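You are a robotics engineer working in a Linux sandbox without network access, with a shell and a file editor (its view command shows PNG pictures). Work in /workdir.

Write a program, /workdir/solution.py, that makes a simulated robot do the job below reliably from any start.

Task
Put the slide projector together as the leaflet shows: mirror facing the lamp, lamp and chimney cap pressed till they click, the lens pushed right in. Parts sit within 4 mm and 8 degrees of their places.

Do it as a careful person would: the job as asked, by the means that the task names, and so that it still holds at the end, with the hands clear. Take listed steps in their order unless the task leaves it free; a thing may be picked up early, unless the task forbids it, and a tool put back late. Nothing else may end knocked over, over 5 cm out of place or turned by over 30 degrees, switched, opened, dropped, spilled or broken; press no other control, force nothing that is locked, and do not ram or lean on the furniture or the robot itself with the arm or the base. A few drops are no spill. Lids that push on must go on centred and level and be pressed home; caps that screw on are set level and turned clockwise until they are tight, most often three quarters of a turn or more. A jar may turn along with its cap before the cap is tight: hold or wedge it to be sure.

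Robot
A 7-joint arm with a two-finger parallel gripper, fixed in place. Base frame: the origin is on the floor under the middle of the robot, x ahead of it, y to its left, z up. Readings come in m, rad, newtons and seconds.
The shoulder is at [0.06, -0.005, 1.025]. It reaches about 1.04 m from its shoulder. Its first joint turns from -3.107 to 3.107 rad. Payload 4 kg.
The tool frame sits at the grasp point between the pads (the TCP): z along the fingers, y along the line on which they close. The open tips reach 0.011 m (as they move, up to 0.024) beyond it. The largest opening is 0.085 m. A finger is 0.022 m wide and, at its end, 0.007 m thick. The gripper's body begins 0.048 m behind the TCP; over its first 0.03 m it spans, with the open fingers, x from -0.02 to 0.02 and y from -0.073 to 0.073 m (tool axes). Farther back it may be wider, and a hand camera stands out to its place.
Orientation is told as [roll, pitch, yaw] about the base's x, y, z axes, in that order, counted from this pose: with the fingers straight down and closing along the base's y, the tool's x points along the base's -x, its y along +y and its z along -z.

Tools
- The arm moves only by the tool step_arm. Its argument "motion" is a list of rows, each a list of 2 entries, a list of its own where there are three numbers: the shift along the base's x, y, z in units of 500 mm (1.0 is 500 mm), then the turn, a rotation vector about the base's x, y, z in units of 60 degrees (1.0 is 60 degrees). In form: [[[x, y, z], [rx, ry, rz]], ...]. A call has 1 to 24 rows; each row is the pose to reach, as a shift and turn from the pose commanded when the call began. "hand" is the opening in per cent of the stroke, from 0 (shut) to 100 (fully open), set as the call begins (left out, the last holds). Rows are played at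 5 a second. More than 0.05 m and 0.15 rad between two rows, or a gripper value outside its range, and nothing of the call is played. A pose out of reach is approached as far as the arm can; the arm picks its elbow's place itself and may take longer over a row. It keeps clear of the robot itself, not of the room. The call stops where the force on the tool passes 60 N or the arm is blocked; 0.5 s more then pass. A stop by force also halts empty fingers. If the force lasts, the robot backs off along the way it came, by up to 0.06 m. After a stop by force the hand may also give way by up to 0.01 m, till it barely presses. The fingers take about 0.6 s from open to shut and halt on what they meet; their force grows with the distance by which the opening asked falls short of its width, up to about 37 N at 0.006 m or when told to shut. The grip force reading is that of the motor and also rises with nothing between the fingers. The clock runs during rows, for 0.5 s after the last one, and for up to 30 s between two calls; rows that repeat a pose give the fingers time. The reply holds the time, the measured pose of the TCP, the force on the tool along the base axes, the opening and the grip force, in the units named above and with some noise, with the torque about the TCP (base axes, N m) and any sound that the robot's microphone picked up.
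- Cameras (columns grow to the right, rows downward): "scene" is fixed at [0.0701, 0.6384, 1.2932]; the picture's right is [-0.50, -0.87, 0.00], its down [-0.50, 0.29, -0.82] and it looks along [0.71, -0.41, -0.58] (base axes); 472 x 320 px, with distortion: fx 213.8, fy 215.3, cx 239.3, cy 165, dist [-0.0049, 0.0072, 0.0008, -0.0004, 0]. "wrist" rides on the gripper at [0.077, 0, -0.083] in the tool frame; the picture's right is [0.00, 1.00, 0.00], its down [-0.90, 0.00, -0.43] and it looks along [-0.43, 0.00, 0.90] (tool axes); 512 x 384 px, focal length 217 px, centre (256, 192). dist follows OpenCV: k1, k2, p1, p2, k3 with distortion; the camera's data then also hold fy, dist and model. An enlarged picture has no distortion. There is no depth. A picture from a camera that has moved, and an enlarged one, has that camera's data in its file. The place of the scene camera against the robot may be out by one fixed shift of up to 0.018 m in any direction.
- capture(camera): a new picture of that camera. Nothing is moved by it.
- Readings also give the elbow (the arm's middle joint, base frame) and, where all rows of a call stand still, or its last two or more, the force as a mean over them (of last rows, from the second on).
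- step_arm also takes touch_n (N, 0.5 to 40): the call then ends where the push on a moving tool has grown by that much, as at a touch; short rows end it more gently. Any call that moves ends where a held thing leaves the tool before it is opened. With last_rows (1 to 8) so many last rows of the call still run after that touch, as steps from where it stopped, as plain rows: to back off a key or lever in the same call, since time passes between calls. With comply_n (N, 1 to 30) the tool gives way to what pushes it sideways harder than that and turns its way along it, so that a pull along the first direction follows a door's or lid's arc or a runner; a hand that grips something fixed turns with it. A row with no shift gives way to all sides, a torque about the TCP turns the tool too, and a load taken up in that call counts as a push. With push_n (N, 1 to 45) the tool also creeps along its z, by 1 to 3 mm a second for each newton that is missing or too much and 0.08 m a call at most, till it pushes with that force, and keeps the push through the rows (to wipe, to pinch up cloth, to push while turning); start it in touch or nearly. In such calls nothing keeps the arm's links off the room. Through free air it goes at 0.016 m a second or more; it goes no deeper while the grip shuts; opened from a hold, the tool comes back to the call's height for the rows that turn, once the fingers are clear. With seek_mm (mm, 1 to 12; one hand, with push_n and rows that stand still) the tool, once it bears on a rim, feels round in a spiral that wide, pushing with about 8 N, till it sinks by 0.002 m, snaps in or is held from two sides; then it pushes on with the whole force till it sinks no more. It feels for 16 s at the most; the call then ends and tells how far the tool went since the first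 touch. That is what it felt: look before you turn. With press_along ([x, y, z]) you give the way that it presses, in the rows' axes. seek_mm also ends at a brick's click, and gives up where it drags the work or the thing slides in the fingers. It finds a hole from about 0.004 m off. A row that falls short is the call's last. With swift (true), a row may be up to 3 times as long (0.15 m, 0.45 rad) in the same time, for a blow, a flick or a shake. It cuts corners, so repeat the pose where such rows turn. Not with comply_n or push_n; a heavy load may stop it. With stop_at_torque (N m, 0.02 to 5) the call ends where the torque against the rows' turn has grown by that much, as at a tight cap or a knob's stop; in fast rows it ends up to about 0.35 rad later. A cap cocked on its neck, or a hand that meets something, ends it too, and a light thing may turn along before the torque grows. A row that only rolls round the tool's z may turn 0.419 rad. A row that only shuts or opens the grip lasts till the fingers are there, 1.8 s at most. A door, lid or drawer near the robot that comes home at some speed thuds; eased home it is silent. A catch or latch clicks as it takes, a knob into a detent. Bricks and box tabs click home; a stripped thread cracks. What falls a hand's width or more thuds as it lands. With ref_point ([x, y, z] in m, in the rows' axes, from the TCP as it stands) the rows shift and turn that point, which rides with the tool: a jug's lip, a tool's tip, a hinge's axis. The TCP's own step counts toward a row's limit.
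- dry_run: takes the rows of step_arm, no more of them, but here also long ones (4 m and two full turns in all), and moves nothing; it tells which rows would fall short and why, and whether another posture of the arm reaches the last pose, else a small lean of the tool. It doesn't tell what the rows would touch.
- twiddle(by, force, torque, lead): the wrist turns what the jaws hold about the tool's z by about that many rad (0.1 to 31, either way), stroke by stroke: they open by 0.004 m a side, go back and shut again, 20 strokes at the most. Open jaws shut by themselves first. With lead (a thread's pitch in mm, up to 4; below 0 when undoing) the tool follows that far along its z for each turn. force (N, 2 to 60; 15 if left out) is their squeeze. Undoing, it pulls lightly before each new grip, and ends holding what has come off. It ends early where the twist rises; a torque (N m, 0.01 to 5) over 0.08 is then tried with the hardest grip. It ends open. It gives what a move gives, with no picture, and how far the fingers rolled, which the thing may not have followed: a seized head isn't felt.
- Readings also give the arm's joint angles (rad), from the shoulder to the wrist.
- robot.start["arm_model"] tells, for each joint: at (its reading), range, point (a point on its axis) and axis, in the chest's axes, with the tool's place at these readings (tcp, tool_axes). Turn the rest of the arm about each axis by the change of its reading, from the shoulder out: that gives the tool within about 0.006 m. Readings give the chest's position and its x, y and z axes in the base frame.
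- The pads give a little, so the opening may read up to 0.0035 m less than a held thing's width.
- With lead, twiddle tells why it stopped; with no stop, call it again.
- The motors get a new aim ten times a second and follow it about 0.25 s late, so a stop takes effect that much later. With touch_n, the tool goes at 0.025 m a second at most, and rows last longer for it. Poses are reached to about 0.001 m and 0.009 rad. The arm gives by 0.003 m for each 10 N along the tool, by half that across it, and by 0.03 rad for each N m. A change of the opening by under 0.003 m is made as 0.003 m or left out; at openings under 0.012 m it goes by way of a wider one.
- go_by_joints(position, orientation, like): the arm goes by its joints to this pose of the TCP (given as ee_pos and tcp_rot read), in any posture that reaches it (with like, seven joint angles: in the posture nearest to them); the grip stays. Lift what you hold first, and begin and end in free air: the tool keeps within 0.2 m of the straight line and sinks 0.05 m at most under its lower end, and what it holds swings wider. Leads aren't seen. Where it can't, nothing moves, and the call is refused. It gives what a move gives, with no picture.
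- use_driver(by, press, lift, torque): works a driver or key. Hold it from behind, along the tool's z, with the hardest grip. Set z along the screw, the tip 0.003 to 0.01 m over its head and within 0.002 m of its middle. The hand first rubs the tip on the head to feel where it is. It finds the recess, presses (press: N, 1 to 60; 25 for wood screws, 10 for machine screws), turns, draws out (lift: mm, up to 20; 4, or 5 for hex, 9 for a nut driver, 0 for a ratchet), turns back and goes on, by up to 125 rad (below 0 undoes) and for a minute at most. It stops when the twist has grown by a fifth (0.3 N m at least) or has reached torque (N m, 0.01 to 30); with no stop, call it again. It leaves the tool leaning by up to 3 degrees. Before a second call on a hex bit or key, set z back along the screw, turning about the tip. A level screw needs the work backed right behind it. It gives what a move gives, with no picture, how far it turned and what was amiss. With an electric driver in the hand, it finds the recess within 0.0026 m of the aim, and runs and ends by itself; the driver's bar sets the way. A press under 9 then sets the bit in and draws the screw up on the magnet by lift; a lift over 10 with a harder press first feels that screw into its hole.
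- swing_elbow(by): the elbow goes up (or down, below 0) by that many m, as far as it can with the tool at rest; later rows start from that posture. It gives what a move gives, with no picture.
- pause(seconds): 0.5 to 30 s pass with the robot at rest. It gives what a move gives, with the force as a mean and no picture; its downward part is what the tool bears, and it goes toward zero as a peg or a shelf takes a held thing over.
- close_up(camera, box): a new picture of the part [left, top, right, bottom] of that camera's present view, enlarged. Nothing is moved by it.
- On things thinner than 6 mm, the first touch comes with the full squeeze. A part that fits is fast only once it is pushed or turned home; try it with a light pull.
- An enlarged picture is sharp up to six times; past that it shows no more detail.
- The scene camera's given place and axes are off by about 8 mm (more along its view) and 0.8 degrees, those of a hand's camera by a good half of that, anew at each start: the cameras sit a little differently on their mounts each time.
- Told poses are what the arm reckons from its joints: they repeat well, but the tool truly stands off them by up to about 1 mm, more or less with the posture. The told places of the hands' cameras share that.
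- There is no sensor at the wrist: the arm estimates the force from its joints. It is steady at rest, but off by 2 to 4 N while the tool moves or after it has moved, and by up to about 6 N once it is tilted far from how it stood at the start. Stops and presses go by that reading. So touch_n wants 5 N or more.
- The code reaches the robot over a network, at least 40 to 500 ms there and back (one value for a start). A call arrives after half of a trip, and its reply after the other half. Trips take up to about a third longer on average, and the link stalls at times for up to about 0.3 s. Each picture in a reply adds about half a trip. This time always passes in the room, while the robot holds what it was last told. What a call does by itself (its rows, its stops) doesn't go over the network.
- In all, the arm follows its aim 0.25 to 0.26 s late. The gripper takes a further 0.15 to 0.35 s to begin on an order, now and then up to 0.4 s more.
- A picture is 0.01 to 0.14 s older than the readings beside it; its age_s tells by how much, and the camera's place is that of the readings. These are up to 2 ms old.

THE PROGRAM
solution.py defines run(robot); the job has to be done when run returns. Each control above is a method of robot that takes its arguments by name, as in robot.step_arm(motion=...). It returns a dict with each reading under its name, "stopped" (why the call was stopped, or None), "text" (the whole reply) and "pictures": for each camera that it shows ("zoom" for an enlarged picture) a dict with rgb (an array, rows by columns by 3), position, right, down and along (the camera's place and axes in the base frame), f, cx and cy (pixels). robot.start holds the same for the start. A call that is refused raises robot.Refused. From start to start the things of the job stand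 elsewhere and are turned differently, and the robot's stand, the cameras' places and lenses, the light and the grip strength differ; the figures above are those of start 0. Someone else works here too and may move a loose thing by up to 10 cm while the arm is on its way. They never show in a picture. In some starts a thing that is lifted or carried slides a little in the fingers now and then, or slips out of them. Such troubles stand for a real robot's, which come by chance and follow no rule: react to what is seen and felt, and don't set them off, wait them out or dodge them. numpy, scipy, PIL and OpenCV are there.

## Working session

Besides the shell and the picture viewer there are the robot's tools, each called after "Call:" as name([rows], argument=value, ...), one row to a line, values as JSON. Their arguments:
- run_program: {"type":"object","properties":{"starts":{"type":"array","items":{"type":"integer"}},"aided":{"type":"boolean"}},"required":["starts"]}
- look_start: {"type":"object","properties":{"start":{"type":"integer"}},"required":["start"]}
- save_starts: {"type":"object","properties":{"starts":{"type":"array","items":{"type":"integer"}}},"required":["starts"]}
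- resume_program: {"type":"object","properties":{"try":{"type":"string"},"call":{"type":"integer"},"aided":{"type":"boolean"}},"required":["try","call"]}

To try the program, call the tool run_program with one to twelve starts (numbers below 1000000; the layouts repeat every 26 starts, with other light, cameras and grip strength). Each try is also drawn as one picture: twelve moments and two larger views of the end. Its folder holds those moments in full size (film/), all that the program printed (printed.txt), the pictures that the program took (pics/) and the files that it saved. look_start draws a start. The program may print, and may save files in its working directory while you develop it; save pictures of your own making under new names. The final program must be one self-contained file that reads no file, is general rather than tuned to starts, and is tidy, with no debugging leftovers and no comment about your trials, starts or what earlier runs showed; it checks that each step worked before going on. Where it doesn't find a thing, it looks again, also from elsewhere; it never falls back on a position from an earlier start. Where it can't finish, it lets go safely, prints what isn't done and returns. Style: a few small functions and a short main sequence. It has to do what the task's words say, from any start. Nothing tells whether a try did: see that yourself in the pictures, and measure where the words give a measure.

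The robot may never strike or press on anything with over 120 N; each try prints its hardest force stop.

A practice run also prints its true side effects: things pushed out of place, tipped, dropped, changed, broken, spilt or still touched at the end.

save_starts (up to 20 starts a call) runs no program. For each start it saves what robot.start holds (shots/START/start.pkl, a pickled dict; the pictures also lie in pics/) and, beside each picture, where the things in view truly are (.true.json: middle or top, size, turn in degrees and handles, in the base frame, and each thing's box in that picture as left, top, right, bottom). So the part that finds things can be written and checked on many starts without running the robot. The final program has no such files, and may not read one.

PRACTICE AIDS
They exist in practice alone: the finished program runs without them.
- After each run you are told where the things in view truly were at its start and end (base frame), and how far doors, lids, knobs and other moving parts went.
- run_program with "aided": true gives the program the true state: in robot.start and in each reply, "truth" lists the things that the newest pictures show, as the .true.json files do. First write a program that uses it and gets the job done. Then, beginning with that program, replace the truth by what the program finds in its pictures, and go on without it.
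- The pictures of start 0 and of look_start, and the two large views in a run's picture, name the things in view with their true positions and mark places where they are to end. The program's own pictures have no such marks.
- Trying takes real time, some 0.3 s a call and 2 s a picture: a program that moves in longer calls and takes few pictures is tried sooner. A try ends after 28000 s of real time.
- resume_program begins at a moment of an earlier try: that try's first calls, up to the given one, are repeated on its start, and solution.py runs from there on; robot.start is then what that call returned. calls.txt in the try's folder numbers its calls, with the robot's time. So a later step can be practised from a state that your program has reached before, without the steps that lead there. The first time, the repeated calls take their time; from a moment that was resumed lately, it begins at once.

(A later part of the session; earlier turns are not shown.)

```bash
cd /workdir; cat src/c_vision.py src/d_arm.py
```

```text
# ---------------------------------------------------------------- seeing

def picture_pose(picture):
    axes = np.column_stack([picture[key] for key in ("right", "down", "along")])
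    return pose(np.array(picture["position"]) * 1000, Rotation.from_matrix(axes).as_matrix())


def plainness(slope):
    """How surely a change of brightness per pixel is an edge, from 0 to 1."""
    return np.clip((slope - 0.012) / 0.04, 0, 1)


class Camera:
    """The wrist camera: its told and its true place on the tool, and how it shows the table."""

    def __init__(self, picture, tool):
        self.told = self.mount = inv(tool) @ picture_pose(picture)
        self.table_rgb = None

    def balance(self, pictures):
        """Takes the table top's colour from pictures in which it fills much of the view."""
        rgb = np.vstack([picture["rgb"].reshape(-1, 3) for picture in pictures]) + 8.0
        self.table_rgb = np.median(rgb[(rgb[:, 2] < 0.78 * rgb[:, 1]) & (rgb[:, 1] > 60)], 0)


class View:
    """One picture of the wrist camera."""

    def __init__(self, camera, picture):
        self.camera, self.tool = camera, picture_pose(picture) @ inv(camera.told)
        self.focus, self.centre = picture["f"], np.array([picture["cx"], picture["cy"]])
        self.image = cv2.GaussianBlur(np.float32((picture["rgb"] + 8.0) / camera.table_rgb), (0, 0), 0.7)
        self.size = np.array(self.image.shape[1::-1])
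        self.clear = np.pad(np.ones(self.size[::-1] - 8, np.uint8), 4)
        self.colours, self.grain = self.colour_map(), self.edge_map()

    def colour_map(self):
        """For each of COLOURS, how well each pixel fits it."""
        red, green, blue = np.log(self.image).transpose(2, 0, 1)
        seen = np.dstack([red - green, blue - green, green])
        outside = [(seen - seen.clip(*np.transpose(r))) / (0.03, 0.05, 0.15) for r in COLOURS]
        fits = np.exp(-np.sum(np.square(outside), -1), dtype=np.float32)
        fits[SLATE:ANY] *= 1 - fits[BARE]
        return fits

    def edge_map(self):
        """For each pixel, a vector as long as its edge is plain, at twice the angle of its normal."""
        down, right = np.gradient(np.sqrt(self.image), axis=(0, 1))
        doubled = np.sum((right + 1j * down) ** 2, -1)
        doubled *= plainness(abs(doubled) ** 0.5) / (abs(doubled) + 1e-9)
        return np.dstack([doubled.real, doubled.imag])

    def without(self, bodies):
        """The same view with these bodies, each a shape and its pose, blanked out."""
        view, blank = copy(self), np.zeros_like(self.clear)
        for corners in (apply(T, solid.corners) for shape, T in bodies for solid in shape.solids):
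            cv2.fillConvexPoly(blank, cv2.convexHull(np.int32(self.project(corners).clip(-5000, 5000))), 1)
        view.clear = self.clear & (1 - cv2.dilate(blank, np.ones((5, 5), np.uint8)))
        return view

    def seen_from(self, tool):
        """The same view, as if it had been taken with the tool at this pose."""
        view = copy(self)
        view.tool = tool
        return view

    @property
    def pose(self):
        return self.tool @ self.camera.mount

    def project(self, points):
        local = apply(inv(self.pose), points)
        return self.centre + self.focus * local[..., :2] / np.maximum(local[..., 2:], 5)

    def pixels(self, points):
        """The rows and columns at which the points lie."""
        spots = self.project(points).clip(0, self.size - 1).astype(int)
        return spots[..., 1], spots[..., 0]

    def scale(self, points):
        """Pixels per mm at about the points' distance."""
        return self.focus / max(apply(inv(self.pose), points)[:, 2].mean(), 50)


def likeness(views, colour, points):
    """How much the points have this colour, in the views that show them."""
    clear = np.array([view.clear[view.pixels(points)] for view in views])
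    alike = np.array([view.colours[colour][view.pixels(points)] for view in views])
    return np.sum(clear * alike, 0) / (clear.sum(0) + 0.01)


@lru_cache(maxsize=None)
def probes(shape):
    """Points on the shape's skin and points just outside its edges, as edge rows with a colour."""
    skin, halo = [], []
    for solid in shape.solids:
        middle, size = solid.corners.mean(0), np.ptp(solid.corners, axis=0)
        count = int(np.sqrt(size @ np.roll(size, 1)))
        rays = RANDOM.dirichlet(np.full(len(solid.corners), 2 / len(solid.corners)), count) @ solid.corners - middle
        rate = rays @ solid.planes[:, :3].T / -(solid.planes @ np.append(middle, 1))
        normals = solid.planes[rate.argmax(1), :3]
        skin.append(edge_rows(middle + rays / rate.max(1)[:, None], normals, normals, normals, solid.colour))
        edges = solid.edges[RANDOM.choice(len(solid.edges), count * (1 + 3 * (len(solid.corners) > 8)))]
        outside = edges[:, :3] + 7 * unit(edges[:, 6:9] + edges[:, 9:12])
        halo.append(np.column_stack([outside, edges[:, 3:12], np.full(len(edges), BARE)]))
    skin, halo, hull = np.vstack(skin), np.vstack(halo), ConvexHull(shape.corners).equations
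    outside = (halo[:, :3] @ hull[:, :3].T + hull[:, 3]).max(1) > 4
    return skin[shape.distance(skin[:, :3] + skin[:, 6:9]) > 0], halo[outside]


def resemblance(views, shape, poses, every=1):
    """For each pose, how well the pictures show the shape's colours there and the table round it."""
    skin, halo = (rows[::every] for rows in probes(shape))
    rows, is_skin = np.vstack([skin, halo]), np.arange(len(skin) + len(halo)) < len(skin)
    points = apply_all(poses, rows[:, :3])
    seen, alike = np.zeros((2, len(poses), len(rows)))
    for view in views:
        eye = np.einsum("nij,ni->nj", poses[:, :3, :3], view.pose[:3, 3] - poses[:, :3, 3])
        a, b = (unit(eye - shape.middle) @ rows[:, k:k + 3].T for k in (6, 9))
        pixels = view.pixels(points)
        weight = np.where(is_skin, a.clip(0), a * b < 0) * view.clear[pixels]
        seen += weight
        alike += weight * view.colours[(rows[:, 12].astype(int), *pixels)]
    inner, outer = (alike[:, k].sum(1) / (seen[:, k].sum(1) + 0.04 * k.sum()) for k in (is_skin, ~is_skin))
    return inner * (0.1 + 0.9 * outer)


def visible_edges(view, shape, T, others):
    """The shape's edge points in sight, in the base frame, their normals in the picture and their colours."""
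    edges, eye = shape.edges, view.pose[:3, 3]
    sight = unit(apply(inv(T), eye) - edges[:, :3])
    a, b = np.sum(sight * edges[:, 6:9], 1), np.sum(sight * edges[:, 9:12], 1)
    seen = np.flatnonzero(np.where(edges[:, 12] == CONTOUR, a * b < 0, np.maximum(a, b) > 0.15))
    seen = seen[view.clear[view.pixels(apply(T, edges[seen, :3]))] > 0]
    for body, B in [(shape, T), *others]:
        seen = seen[~body.hides(apply(inv(B), eye), apply(inv(B) @ T, edges[seen, :3]))]
    points = apply(T, edges[seen, :3])
    along = view.project(apply(T, edges[seen, :3] + 0.1 * edges[seen, 3:6])) - view.project(points)
    return points, unit(along)[:, ::-1] * (1, -1), shape.colours[seen]


def visibility(view, shape, T, others):
    """How many edge points in sight fix the shape's place, in the direction in which they are fewest."""
    across = visible_edges(view, shape, T, others)[1]
    return np.linalg.eigvalsh(across.T @ across)[0]


def alignment(views, shape, poses, others, blur):
    """For each of these neighbouring poses, how well the shape's edges lie on the pictures'."""
    score = np.zeros(len(poses))
    for view in views:
        points, across, _ = visible_edges(view, shape, poses[0], others)
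        if len(points):
            every = len(points) * len(views) // 400 + 1
            grain = cv2.GaussianBlur(view.grain, (0, 0), blur * view.scale(points))
            pixels = view.pixels(apply_all(poses @ inv(poses[0]), points[::every]))
            a, b = across[::every].T
            score += every * np.einsum("npk,kp->n", grain[pixels], [a * a - b * b, 2 * a * b])
    return score


def nearest_edges(view, spots, across, colours, reach):
    """How many pixels across from each spot the picture has an edge of that colour, and how plain it is."""
    steps = np.arange(-np.ceil(reach) - 3, np.ceil(reach) + 3.5, 0.5)
    columns, rows = (spots[:, None] + steps[:, None] * across[:, None] - 0.5).transpose(2, 0, 1)
    values = np.sqrt([map_coordinates(view.image[..., k], [rows, columns], order=1, mode="nearest") for k in range(3)])
    alike = map_coordinates(view.colours, [colours[:, None] + 0 * rows, rows, columns], order=1, mode="nearest")
    alike = 0.7 + 0.3 * np.maximum(alike[:, :-10], alike[:, 10:])
    slope = norm(values[..., 5:-3] - values[..., 3:-5], axis=0)
    before, here, after, steps = slope[:, :-2], slope[:, 1:-1], slope[:, 2:], steps[5:-5]
    merit = ((here >= after) & (here > before)) * alike * np.sqrt(here) * np.exp(-(steps / reach) ** 2)
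    best = np.arange(len(spots)), merit.argmax(1)
    between = 0.25 * (before - after)[best] / np.minimum((before - 2 * here + after)[best], -1e-9)
    return steps[best[1]] + between.clip(-0.25, 0.25), (merit[best] > 0) * alike[best] * plainness(here[best])


def evidence(view, shape, T, reach, others=()):
    """Compares the shape's edges at T with the picture's, up to reach mm away.

    Gives the normal equations (6 x 7) for a nudge of T, and each edge point's agreement.
    """
    points, across, colours = visible_edges(view, shape, T, others)
    if len(points) < 4:
        return np.zeros((6, 7)), np.zeros(0)
    local, scale = apply(inv(view.pose), points), view.scale(points)
    reach = max(reach, 1.5 / scale)
    miss, plain = nearest_edges(view, view.project(points), across, colours, reach * scale)
    slope = np.column_stack([across, -np.sum(across * local[:, :2], 1) / local[:, 2]])
    slope = slope * view.focus / scale / local[:, 2:] @ view.pose[:3, :3].T
    rows = np.column_stack([slope, np.cross(points - T[:3, 3], slope), miss / scale])
    agreement = plain / (1 + (miss / scale / (0.5 * reach)) ** 2) ** 2
    return rows[:, :6].T * agreement @ rows / reach ** 2, agreement


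class Fit(namedtuple("Fit", "pose support count")):
    """A pose found for a shape, and how many of how many edge points agree with the pictures."""

    @property
    def agreement(self):
        return self.support / (self.count + 5)


def snap(views, shape, T, expected, freedom, others):
    """Moves the shape from T onto the nearest edges."""
    stiffness = inv(freedom @ freedom.T)
    for reach in (1.6, 1.2, 1, 0.8, 0.8):
        equations, agreement = zip(*[evidence(view, shape, T, reach, others) for view in views])
        total = sum(equations) + np.column_stack([stiffness, stiffness @ change(T, expected)])
        T = nudge(T, np.linalg.solve(total[:, :6], total[:, 6]))
    agreement = np.concatenate(agreement)
    return Fit(T, agreement.sum(), len(agreement))


def best_few(poses, scores, shape, count, apart):
    """The best poses, no two of which put the shape within so many mm of each other."""
    corners = apply_all(poses, list(product(*zip(shape.low, shape.high))))
    left = np.argsort(-scores)
    while len(left) and count:
        yield poses[left[0]]
        left, count = left[norm(corners[left] - corners[left[0]], axis=-1).max(1) > apart], count - 1


def fit(views, shape, expected, freedom, others=(), tries=4, widths=(1,)):
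    """The pose at which the shape's edges agree best, sought over so many times its freedom."""
    found = [snap(views, shape, expected, expected, freedom, others)]
    for width in widths:
        poses = scatter(expected, width * freedom, 1500)
        for T in best_few(poses, alignment(views, shape, poses, others, 1.2), shape, tries, 4):
            near = scatter(T, 0.3 * width * freedom, 300)
            T = near[alignment(views, shape, near, others, 0.6).argmax()]
            found.append(snap(views, shape, T, expected, width * freedom, others))

    def merit(one):
        distance = norm(inv(freedom) @ change(expected, one.pose))
        return (one.support - 0.2 * one.count) / (found[0].count + 20) - 0.06 * np.log1p(distance ** 2 / 4)

    return max(found, key=merit)


def search(views, shape, guesses, freedom, others=()):
    """The best pose near any of the guesses, first by colour, then by edges, and its merit."""
    parts = np.array_split(guesses, len(guesses) // 4000 + 1)
    guesses = guesses[np.argsort(-np.concatenate([resemblance(views, shape, part, 7) for part in parts]))[:1500]]
    found = []
    for T in best_few(guesses, resemblance(views, shape, guesses), shape, 8, 25):
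        for size in (1, 0.6):
            near = scatter(T, freedom * size, 100)
            T = near[resemblance(views, shape, near).argmax()]
        best = fit(views, shape, T, freedom, others, 1)
        found.append((best.pose, best.agreement * resemblance(views, shape, best.pose[None])[0] ** 0.5))
    return max(found, key=lambda pair: pair[1], default=(None, 0))


def find_pads(view):
    """Sets the camera's place on the tool from a picture of the open pads."""
    pads = fit([view], pad_marks(), view.tool, spread(5, 0.2), tries=12)
    if pads.agreement < 0.5:
        raise Trouble("the camera does not show the pads")
    view.camera.mount = inv(pads.pose) @ view.pose


def calibrate(pad_view, views, T):
    """Refines the camera's place on the tool together with the base's pose T, which it gives."""
    camera, pads = pad_view.camera, pad_marks()
    sizes = np.r_[5, 5, 0.2, np.array([0.02, 0.02, 3]) * DEG, 5, 5, 5, np.full(3, 0.5 * DEG)]
    for doubt in (5, 2, 1, 0.3):
        total = np.column_stack([np.diag(sizes ** -2), np.zeros(12)])
        total[2, 12] = (TABLE - T[2, 3]) * total[2, 2]
        for view, shape, at in [(pad_view, pads, pad_view.tool), *[(view, BASE, T) for view in views]]:
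            seen = fit([view], shape, at, spread(doubt if shape is BASE else 0.7, doubt / 5)).pose
            weight = evidence(view, shape, seen, 0.8)[0][:, :6]
            weight = weight @ inv(np.eye(6) + spread(0.3, 0.05) ** 2 @ weight)
            by_camera = spread(1, 1 / DEG, view.tool, at[:3, 3] - view.pose[:3, 3])
            effect = np.hstack([np.eye(6) * (shape is BASE), -by_camera])
            total += effect.T @ weight @ np.column_stack([effect, change(at, seen)])
        step = np.linalg.solve(total[:, :12], total[:, 12])
        T, camera.mount = nudge(T, step[:6]), nudge(camera.mount, step[6:])
    return T


# ---------------------------------------------------------------- moving the arm

SHOULDER, UPPER_ARM, FOREARM, HAND = np.array([60, 0, 1025.0]), 420.8, 314.3, 309.5


def joints(T):
    """The elbow's and the three wrist angles for these tool poses, with the elbow up."""
    wrist = T[..., :3, 3] - HAND * T[..., :3, 2] - SHOULDER
    bend = (norm(wrist, axis=-1) ** 2 - UPPER_ARM ** 2 - FOREARM ** 2) / (2 * UPPER_ARM * FOREARM)
    elbow = np.arccos(np.clip(bend, -1, 1))
    drop = np.arctan2(UPPER_ARM * np.sin(elbow), FOREARM + UPPER_ARM * np.cos(elbow))[..., None]
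    side = unit(np.cross(Z, wrist))
    fore = np.cos(drop) * unit(wrist) + np.sin(drop) * np.cross(side, unit(wrist))
    M = np.stack([np.cross(side, fore), side, fore], -2) @ T[..., :3, :3]
    return (elbow, np.arctan2(M[..., 1, 2], M[..., 0, 2]), np.arccos(np.clip(M[..., 2, 2], -1, 1)),
            np.arctan2(M[..., 2, 1], M[..., 2, 0]))


def slack(T):
    """How far (rad) the arm stays from the limits of its reach; below 0 it is out of reach."""
    elbow, roll, pitch, spin = joints(T)
    return np.min([elbow - 0.3, 2.4 - elbow, 2.4 - abs(roll), pitch - 0.3, 1.95 - pitch, 3 - abs(spin)], 0)


def azimuth(point):
    """The direction from the shoulder to the point, in degrees."""
    return np.arctan2(point[1] - SHOULDER[1], point[0] - SHOULDER[0]) / DEG


def lean_and_yaw(T):
    """The tool's lean from straight down (a rotation vector), and its yaw before leaning."""
    axis = np.cross(-Z, T[:3, 2])
    lean = unit(axis) * np.arctan2(norm(axis), -T[2, 2])
    upright = pose(turn=-lean) @ T @ DOWN
    return lean, np.arctan2(upright[1, 0], upright[0, 0])


def glide(A, B, stride):
    """The poses that lead from A to B, turning the way round that the last joint allows."""
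    (lean_a, yaw_a), (lean_b, yaw_b) = lean_and_yaw(A), lean_and_yaw(B)
    shift = B[:3, 3] - A[:3, 3]

    def poses(turn):
        count = max(norm(shift), 280 * (norm(lean_b - lean_a) + abs(turn))) / stride
        return np.array([pose(A[:3, 3] + t * shift, lean_a + t * (lean_b - lean_a))
                         @ pose(turn=(yaw_a + t * turn) * Z) @ DOWN
                         for t in np.linspace(0, 1, int(count) + 2)])

    turn = (yaw_b - yaw_a + np.pi) % (2 * np.pi) - np.pi
    spins = joints(poses(turn))[3]
    return poses(turn + spins[-1] - np.unwrap(spins)[-1])[1:]


def path(poses, stride):
    return np.concatenate([glide(A, B, stride) for A, B in zip(poses, poses[1:])])


class Arm:
    """The robot, in mm and pose matrices."""

    def __init__(self, robot):
        self.robot, self.clicks = robot, 0
        self.note(robot.start)

    def note(self, reply, aim=None):
        """Notes a reply. The aim is kept where the tool stands on it as nearly as it can."""
        self.reply, self.width = reply, reply["grip_width"] * 1000
        self.clicks += "snap" in str(reply.get("heard"))
        turn = Rotation.from_euler("xyz", reply["tcp_rot"]).as_matrix()
        self.pose = pose(np.array(reply["ee_pos"]) * 1000, turn) @ DOWN
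        limit = np.repeat([0.6, 0.005], 3)
        self.aim = self.pose if aim is None else nudge(self.pose, np.clip(change(self.pose, aim), -limit, limit))

    def play(self, poses, **options):
        """Plays one call's rows; tells whether it ran to its end."""
        rows = [change(self.aim, T) for T in poses]
        motion = [[list(row[:3] / 500), list(row[3:] / (60 * DEG))] for row in rows]
        self.note(self.robot.step_arm(motion=motion, **options), poses[-1])
        if "out of reach" in self.reply["text"]:
            raise Trouble("a pose was out of reach")
        return not self.reply["stopped"]

    def reach(self, *goals, stride=40, **options):
        """Goes through the goals in straight lines; tells whether it got there unstopped."""
        rows = [*path([self.aim, *goals], stride), goals[-1]]
        return all(self.play(part, **options) for part in np.array_split(rows, (len(rows) + 19) // 20))

    def move(self, *goals, **options):
        if not self.reach(*goals, **options):
            raise Trouble(f"the arm stopped: {self.reply['stopped']}")

    def grip(self, opening):
        self.play([self.aim] * 2, hand=float(np.clip(opening / FULL_OPENING * 100, 0, 100)))

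    def push(self, direction, force, rows=8, **options):
        self.play([self.aim] * rows, push_n=force, press_along=list(direction), **options)

    def swing_to(self, T):
        """Goes to a pose high over the table by the joints, into the posture with the elbow up."""
        elbow, roll, pitch, spin = map(float, joints(T))
        like = [azimuth(T[:3, 3] - HAND * T[:3, 2]) * DEG, 0.3, 0, elbow, roll, pitch, spin]
        orientation = Rotation.from_matrix((T @ DOWN)[:3, :3]).as_euler("xyz")
        self.note(self.robot.go_by_joints(position=list(T[:3, 3] / 1000), orientation=list(orientation), like=like))

    def raise_elbow(self):
        """Brings the elbow back up if it has sunk to one side."""
        side = unit(np.cross(Z, self.pose[:3, 3] - HAND * self.pose[:3, 2] - SHOULDER))
        if abs(side @ (np.array(self.reply["elbow"]) * 1000 - SHOULDER)) > 70:
            self.note(self.robot.swing_elbow(by=0.2), self.aim)
```

```bash
cd /workdir; cat src/e_kit.py src/f_scene.py src/g_plan.py
```

```text
# ---------------------------------------------------------------- what goes where

# The fingers close to this width round a point of the part, their tips so far past it.
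Grip = namedtuple("Grip", "point width bite yaws")

ROUND, ACROSS, FACES = tuple(range(0, 360, 15)), (0, 180), (90, 270)
UPRIGHT, LYING = [np.eye(4)], [turned(Y, 90)]
ANY_SIDE = [turned(Y, angle) for angle in (0, 90, 180, 270)] + [turned(X, 90), turned(X, -90)]


@dataclass(eq=False)
class Seat:
    """A place for a part, and how deep and towards where it is open, in its holder's frame."""
    holder: object
    place: np.ndarray
    depth: float = 0
    mouth: tuple = (0, 0, 1)

    @property
    def pose(self):
        return self.holder.pose @ self.place

    @property
    def out(self):
        return self.holder.pose[:3, :3] @ self.mouth

    def turns(self, angles):
        """The same seat with the part turned about its own z by each of these angles."""
        return [replace(self, place=self.place @ turned(Z, angle)) for angle in angles]


@dataclass(eq=False)
class Thing:
    """A thing in the room. Its place is kept in the frame of its holder, if it has been found."""
    name: str
    shape: Shape = None
    home: Seat = None
    packing: Seat = None
    grips: tuple = ()
    crown: tuple = None  # where it is pressed
    force: float = 0  # the hardest push that it gets
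    twins: tuple = (0,)  # the turns about its z that leave it as it was
    clicks: bool = False
    clicked: bool = False
    holder: object = None
    place: np.ndarray = None

    @property
    def pose(self):
        return self.holder.pose @ self.place if self.holder else self.place

    @property
    def body(self):
        return self.shape, self.pose

    @property
    def carriers(self):
        """The thing itself, its holder, and so on down to the table or the arm."""
        return [self] + (self.holder.carriers if isinstance(self.holder, Thing) else [self.holder])

    @property
    def misfit(self):
        """How far the part is from its home: across its seat and out of it (mm), and in degrees."""
        offset = inv(self.home.pose) @ self.pose
        shift = apply(offset, self.shape.middle) - self.shape.middle
        turns = [norm(change(turned(Z, twin), offset)[3:]) for twin in self.twins]
        angle = np.arccos(min(offset[2, 2], 1)) if self.twins == ROUND else min(turns)
        return norm(shift[:2]), shift[2], angle / DEG

    def settle(self, T, holder=None):
        self.holder = holder or self.holder
        self.place = inv(self.holder.pose) @ T


def kit():
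    """The things that stay where they are, and the parts in the leaflet's order."""
    base, leaflet = Thing("base", BASE), Thing("leaflet", LEAFLET)
    slides, optics = Thing("slide block", SLIDE_BLOCK), Thing("optics block", OPTICS_BLOCK)

    def optic(name, shape, x, packed_x, twins=(0, 180)):
        return Thing(name, shape, Seat(base, pose((x, 0, 8)), 16), Seat(optics, pose((packed_x, 0, 4)), 16),
                     (Grip((0, 0, 63), 49.3, 8, ACROSS), Grip((0, 0, 63), 7.7, 8, FACES)), (0, 0, 70.3), 30, twins)

    def slide(name, y, packed_x):
        return Thing(name, SLIDE, Seat(carrier, pose((0, y, 21)), 37), Seat(slides, pose((packed_x, 0, 4)), 16),
                     (Grip((0, 0, 46), 3, 5, FACES), Grip((0, 0, 46), 49.6, 3, ACROSS)), (0, 0, 49.5), 12, (0, 180))

    lamp = Thing("lamp", LAMP, Seat(base, pose((-66, 0, 8.5)), 15), None,
                 (Grip((0, 0, 48), 25, 7, ROUND),), (0, 0, 71), 45, ROUND, clicks=True)
    hood = Thing("hood", HOOD, Seat(base, pose((-36.5, 0, 24)), 6), None,
                 (Grip((-29.6, 0, 80), 40, 6, FACES), Grip((-29.6, 0, 80), 40, 6, ROUND)), (8, 0, 69.3), 20)
    cap = Thing("chimney cap", CAP, Seat(hood, pose((-29.6, 0, 82.5)), 8), None,
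                (Grip((0, 0, 13), 48, 8, ROUND),), (0, 0, 23), 45, ROUND, clicks=True)
    carrier = Thing("slide carrier", CARRIER, Seat(base, pose((66, -31, 8)), 16), Seat(slides, pose((-75, -11, 4)), 16),
                    (Grip((0, -8, 54), 12, 5, FACES),), (0, 31, 28.6), 30)
    lens = Thing("lens", LENS, Seat(base, pose((86, 0, 53.5)) @ turned(Y, 90), 39, (1, 0, 0)),
                 Seat(slides, pose((37, 0, 40.5)) @ turned(Y, 90), 10),
                 (Grip((0, 0, 52), 39.5, 9, ROUND), Grip((0, 0, 59), 39.5, 9, ROUND)), (0, 0, 57.3), 10, ROUND)
    parts = [lamp, optic("mirror", MIRROR, -100, -34, (0,)), optic("rear condenser", CONDENSER, -30, -72),
             optic("front condenser", CONDENSER, 26, 4), optic("heat filter", FILTER, -2, 42), hood, cap,
             carrier, slide("first slide", 31, -29.7), slide("second slide", -31, 8.3), lens]
    return [base, leaflet, slides, optics], parts


# ---------------------------------------------------------------- knowing where things are

GRID = np.stack(np.meshgrid(np.arange(200, 1300, 7.0), np.arange(-900, 900, 7.0), TABLE, indexing="ij"), -1)[:, :, 0]


def resting(shape, turn):
    """The shape's pose when it lies turned like this on the floor, its middle over the origin."""
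    middle, lowest = apply(turn, shape.middle), apply(turn, shape.corners)[:, 2].min(initial=0)
    return pose((-middle[0], -middle[1], -lowest)) @ turn


def in_sight(views, shape, T):
    """Whether most of the shape would show in one of the views."""
    return max(view.clear[view.pixels(apply(T, shape.cloud))].mean() for view in views) > 0.7


class Scene:
    """Everything on the table, as last seen."""

    def __init__(self):
        self.fixtures, self.parts = kit()
        self.base, self.leaflet = self.fixtures[:2]
        self.table = SimpleNamespace(pose=np.eye(4))
        self.top, self.groups = None, {}
        for part in self.parts:
            if part.packing:
                part.holder, part.place = part.packing.holder, part.packing.place

    @property
    def things(self):
        return self.fixtures + self.parts

    def standing(self, *but):
        """The bodies that stand on the table or in each other, but for these and what they hold."""
        return [thing.body for thing in self.things
                if thing.carriers[-1] is self.table and not any(other in thing.carriers[:-1] for other in but)]

    def group(self, thing):
        """The thing's shape together with all that it holds."""
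        def within(rider):
            return np.eye(4) if rider is thing else within(rider.holder) @ rider.place

        bodies = [(rider.shape, within(rider)) for rider in self.things if thing in rider.carriers[:-1]]
        key = tuple((shape, T.tobytes()) for shape, T in bodies)
        if key not in self.groups:
            self.groups[key] = joined(bodies) if bodies[1:] else thing.shape
        return self.groups[key]

    def map_table(self, views):
        """Notes which points of GRID lie on the table."""
        bare = cv2.erode(np.uint8(likeness(views, BARE, GRID) > 0.6), np.ones((3, 3), np.uint8))
        outlines = cv2.findContours(bare, cv2.RETR_EXTERNAL, cv2.CHAIN_APPROX_SIMPLE)[0]
        if not outlines:
            raise Trouble("the table is not in sight")
        self.top = cv2.fillConvexPoly(0 * bare, cv2.convexHull(max(outlines, key=cv2.contourArea)), 1)

    def free_spots(self, part):
        """Two points of the table, near at hand, with room round them for the part."""
        room = norm((part.shape.high - part.shape.low)[:2]) / 2
        inland = cv2.distanceTransform(np.pad(self.top, 1), cv2.DIST_L2, 3)[1:-1, 1:-1] * 7
        spots = GRID[inland > room + 25]
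        gaps = np.min([shape.distance(apply(inv(T), spots + 10 * Z)) for shape, T in self.standing(part)], 0)
        merit = np.minimum(gaps - room, 70) - 0.3 * abs(norm((spots - SHOULDER)[:, :2], axis=1) - 500)
        spots = spots[np.argsort(-merit)]
        return spots[0], spots[np.argmax(norm(spots - spots[0], axis=1) > 120)]

    def anywhere(self, views, shape, turns):
        """Poses of the shape, turned in these ways, wherever the table is not seen to be bare."""
        every = 1 + int(norm(shape.high - shape.low) // 150)
        spots, guesses = GRID[::every, ::every][self.top[::every, ::every] > 0], []
        for rest in (resting(shape, turn) for turn in turns):
            middles = spots + apply(rest, shape.middle)
            bare = np.min([likeness(views, BARE, middles + 12 * side) for side in (0, X, Y)], 0)
            shifts = np.zeros((np.sum(bare < 0.5), 4, 4))
            shifts[:, :3, 3] = spots[bare < 0.5]
            guesses += [turned(Z, yaw) @ rest + shifts for yaw in ROUND]
        return np.concatenate(guesses)

    def find(self, views, thing, turns=()):
        """Searches the views for a thing on the table, turned in these ways or else where it was."""
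        views = [view.without(self.standing(thing)) for view in views]
        guesses = self.anywhere(views, thing.shape, turns) if turns else thing.pose[None]
        T, merit = search(views, self.group(thing), guesses, spread((4, 4, 0.1), (0.05, 0.05, 4)))
        if merit > 0.15:
            thing.settle(T, self.table)
        return merit > 0.15

    def update(self, views):
        """Finds again whatever has moved or is missing; gives the things that were not found."""
        for thing in self.things:
            if thing.holder is self.table and in_sight(views, *thing.body) and not self.find(views, thing):
                thing.holder = None
        for turns in UPRIGHT, ANY_SIDE:
            for thing in sorted(self.things, key=lambda thing: -norm(thing.shape.high - thing.shape.low)):
                if not thing.holder and (thing.home or turns is UPRIGHT):
                    self.find(views, thing, LYING if thing.shape is LAMP and turns is UPRIGHT else turns)
        return [thing for thing in self.things if not thing.holder]

    def others(self, thing):
        """The bodies that may hide the thing and what it holds."""
        return [other.body for other in self.things if other.carriers[-1] and thing not in other.carriers[:-1]]

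    def visibility(self, view, thing):
        return visibility(view, self.group(thing), thing.pose, self.others(thing))

    def follow(self, view, thing, freedom, least):
        """Corrects the place of a thing from a close view, if that shows enough of it."""
        if self.visibility(view, thing) > 5:
            seen = fit([view], self.group(thing), thing.pose, freedom, self.others(thing), widths=(1, 3))
            if seen.agreement < least:
                raise Trouble(f"the {thing.name} is not where it was")
            thing.settle(seen.pose)

    def track(self, view, thing):
        """Corrects the place of a thing, and of what it stands in."""
        root = thing.carriers[-2]
        self.follow(view, root, spread((2.5, 2.5, 0.02), (0.02, 0.02, 1.5)), 0.2)
        if thing is not root:
            self.follow(view, thing, spread((0.4, 0.4, 0.1), (0.5, 0.5, 0.5)), 0.1)

    def watch(self, view):
        """Makes sure that the things in plain sight still stand where they did."""
        for thing in self.things:
            if thing.holder is self.table and thing is not self.leaflet and self.visibility(view, thing) > 20:
                self.track(view, thing)


# ---------------------------------------------------------------- planning grips and ways

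# A way to hold a part: the tool's pose in the part's frame, and the width between the pads.
Hold = namedtuple("Hold", "tool width cost")
Move = namedtuple("Move", "hold seat cost")


def raised(T, height):
    return pose(height * Z) @ T


def clearance(bodies, obstacles):
    """The least distance from the bodies to the obstacles and the table, as far as it matters."""
    gaps = [apply(A, shape.corners)[:, 2].min() - TABLE for shape, A in bodies]
    for (shape, A), (other, B) in product(bodies, obstacles):
        points = apply(inv(B) @ A, shape.cloud)
        near = np.all((points > other.low - 40) & (points < other.high + 40), 1)
        if near.any():
            gap = min(other.distance(points[near]).min(), shape.distance(apply(inv(A) @ B, other.cloud)).min())
            gaps.append(gap - 12 * (other is LEAFLET))
    return min(gaps)


@lru_cache(maxsize=None)
def holds(grips, firm=True):
    """Every way to use these grips: turned, tilted, less deep or, unless firm, with a corner of the pads."""
    found = []
    for rank, (point, width, bite, yaws) in enumerate(grips):
        less, least = min(bite, 3.5), min(bite, 2)
        bites = [(0, bite, 0), (0, less, 0.2)] + [(side * (11 - least), least, 0.6) for side in (-1, 1) if not firm]
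        for yaw, tilt, (offset, depth, cost) in product(yaws, range(-135, 136, 15), bites):
            tool = pose(point) @ turned(Z, yaw) @ DOWN @ turned(Y, tilt) @ pose((offset, 0, depth - tip_depth(width)))
            found.append(Hold(tool, width, cost + 0.15 * rank))
    return found


def strain(tools):
    """How awkward these tool poses are: leaning, the camera low, the arm near its limits."""
    room = np.minimum(slack(tools), slack(raised(tools, 45)))
    slope, lean = abs(tools[..., 2, 1]), np.arccos(np.clip(-tools[..., 2, 2], -1, 1))
    cost = lean ** 2 + 2 * slope ** 2 + np.maximum(-tools[..., 2, 0], 0) + 2 * np.maximum(0.4 - room, 0)
    return np.where((room > 0.05) & (slope < 0.6) & (lean < 1.5), cost, np.inf)


def approach(tool):
    """The way, as nearly up as can be, by which the open fingers leave what is between them."""
    return unit(Z - tool[:3, 1] * tool[2, 1])


def opening(tool, width, obstacles):
    """The widest opening with which the hand can come to this pose and leave it, or None."""
    if clearance([(hand(round(width)), tool)], []) > 0.8:
        for wide in (width + 14, width + 8, width + 4):
            shape = hand(int(np.ceil(wide)))
            if all(clearance([(shape, pose(gap * approach(tool)) @ tool)], obstacles) > 1.4 for gap in (0, 20, 45)):
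                return wide
    return None


def way_out(shape, T, hold, out, obstacles):
    """How far a held part has to go from T in this direction to be in the clear, or None."""
    for gap in range(12, 130, 6):
        at = pose(gap * out) @ T
        if slack(at @ hold.tool) < 0.03 or clearance([(hand(round(hold.width)), at @ hold.tool)], obstacles) < 1.4:
            break
        if gap > 20 and clearance([(shape, at)], obstacles) > 7:
            return gap
    return None


def choose(shape, options, start, seats, obstacles, whim=0):
    """The easiest move, if any, by which one of the holds takes a part from its start to one of the seats.

    The start is None if the part is held already. The first seat is preferred. Whim adds
    chance to the choice, so that a step that failed is tried in another way.
    """
    def fits(hold, T, out):
        return (opening(T @ hold.tool, hold.width, obstacles + [(shape, T)])
                and way_out(shape, T, hold, out, obstacles))

    tools, liftable = np.array([hold.tool for hold in options]), {}
    costs = strain(np.array([seat.pose for seat in seats]) @ tools[:, None]) + 0.25 * (np.arange(len(seats)) > 0)
    costs += np.array([hold.cost + RANDOM.uniform(0, whim) for hold in options])[:, None]
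    if start is not None:
        costs += strain(start @ tools)[:, None]
    for i, j in zip(*np.unravel_index(np.argsort(costs, None)[:np.isfinite(costs).sum()], costs.shape)):
        if i not in liftable:
            liftable[i] = start is None or fits(options[i], start, Z)
        if liftable[i] and fits(options[i], seats[j].pose, seats[j].out):
            return Move(options[i], seats[j], costs[i, j])
    return None


def carried(load, T):
    return [(shape, T @ place) for shape, place in load]


def passable(poses, load, obstacles, margin):
    """Whether the arm can take the load through the poses, keeping as far off things as at the ends."""
    margin = min(margin, *[clearance(carried(load, T), obstacles) - 1 for T in (poses[0], poses[-1])])
    steps = path(poses, 12)
    return (slack(steps).min() > min(0.02, slack(poses[0]) - 0.02)
            and all(clearance(carried(load, T), obstacles) > margin for T in steps))


def above(T, load, obstacles, extra=0):
    """A pose over T, drawn in or leant as the reach demands, from which the load passes over everything."""
    top = max(apply(B, shape.corners)[:, 2].max() for shape, B in obstacles if shape is not LEAFLET)
    (lean, yaw), outward = lean_and_yaw(T), turned(Z, azimuth(T[:3, 3]))[:3, 0]
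    changes = product((0, 20, 50, 100, 200), (0, 5, 10, 20), (0, 0.2, 0.5, 1))
    for pull, tip, ease in sorted(changes, key=lambda sizes: np.dot(sizes, (1, 3, 100))):
        over = pose(T[:3, 3] - pull * outward, (1 - ease) * lean + tip * DEG * np.cross(outward, Z))
        over = over @ pose(turn=yaw * Z) @ DOWN
        lowest = min(apply(A, shape.corners)[:, 2].min() for shape, A in carried(load, over))
        over = raised(over, max(top + 20 + extra - lowest, 0))
        if (slack(over) > 0.1 and clearance(carried(load, over), obstacles) > 15
                and passable([T, over], load, obstacles, 8)):
            return over
    raise Trouble("there is no room over the work")


def route(start, goal, load, obstacles):
    """The poses by which the load gets from start to goal without touching anything."""
    def inside(T):
        place = SHOULDER + 450 * turned(Z, azimuth(T[:3, 3]))[:3, 0]
        return pose((*place[:2], T[2, 3] + 20), lean_and_yaw(T)[1] * Z) @ DOWN

    if passable([start, goal], load, obstacles, 8 if norm((goal - start)[:2, 3]) < 90 else 25):
        return [goal]
    for extra in (0, 30, 70, 130):
        first, last = (above(T, load, obstacles, extra) for T in (start, goal))
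        for vias in [first, last], [first, inside(first), inside(last), last]:
            if passable(vias, load, obstacles, 15):
                return [*vias, goal]
    raise Trouble("there is no clear way")
```

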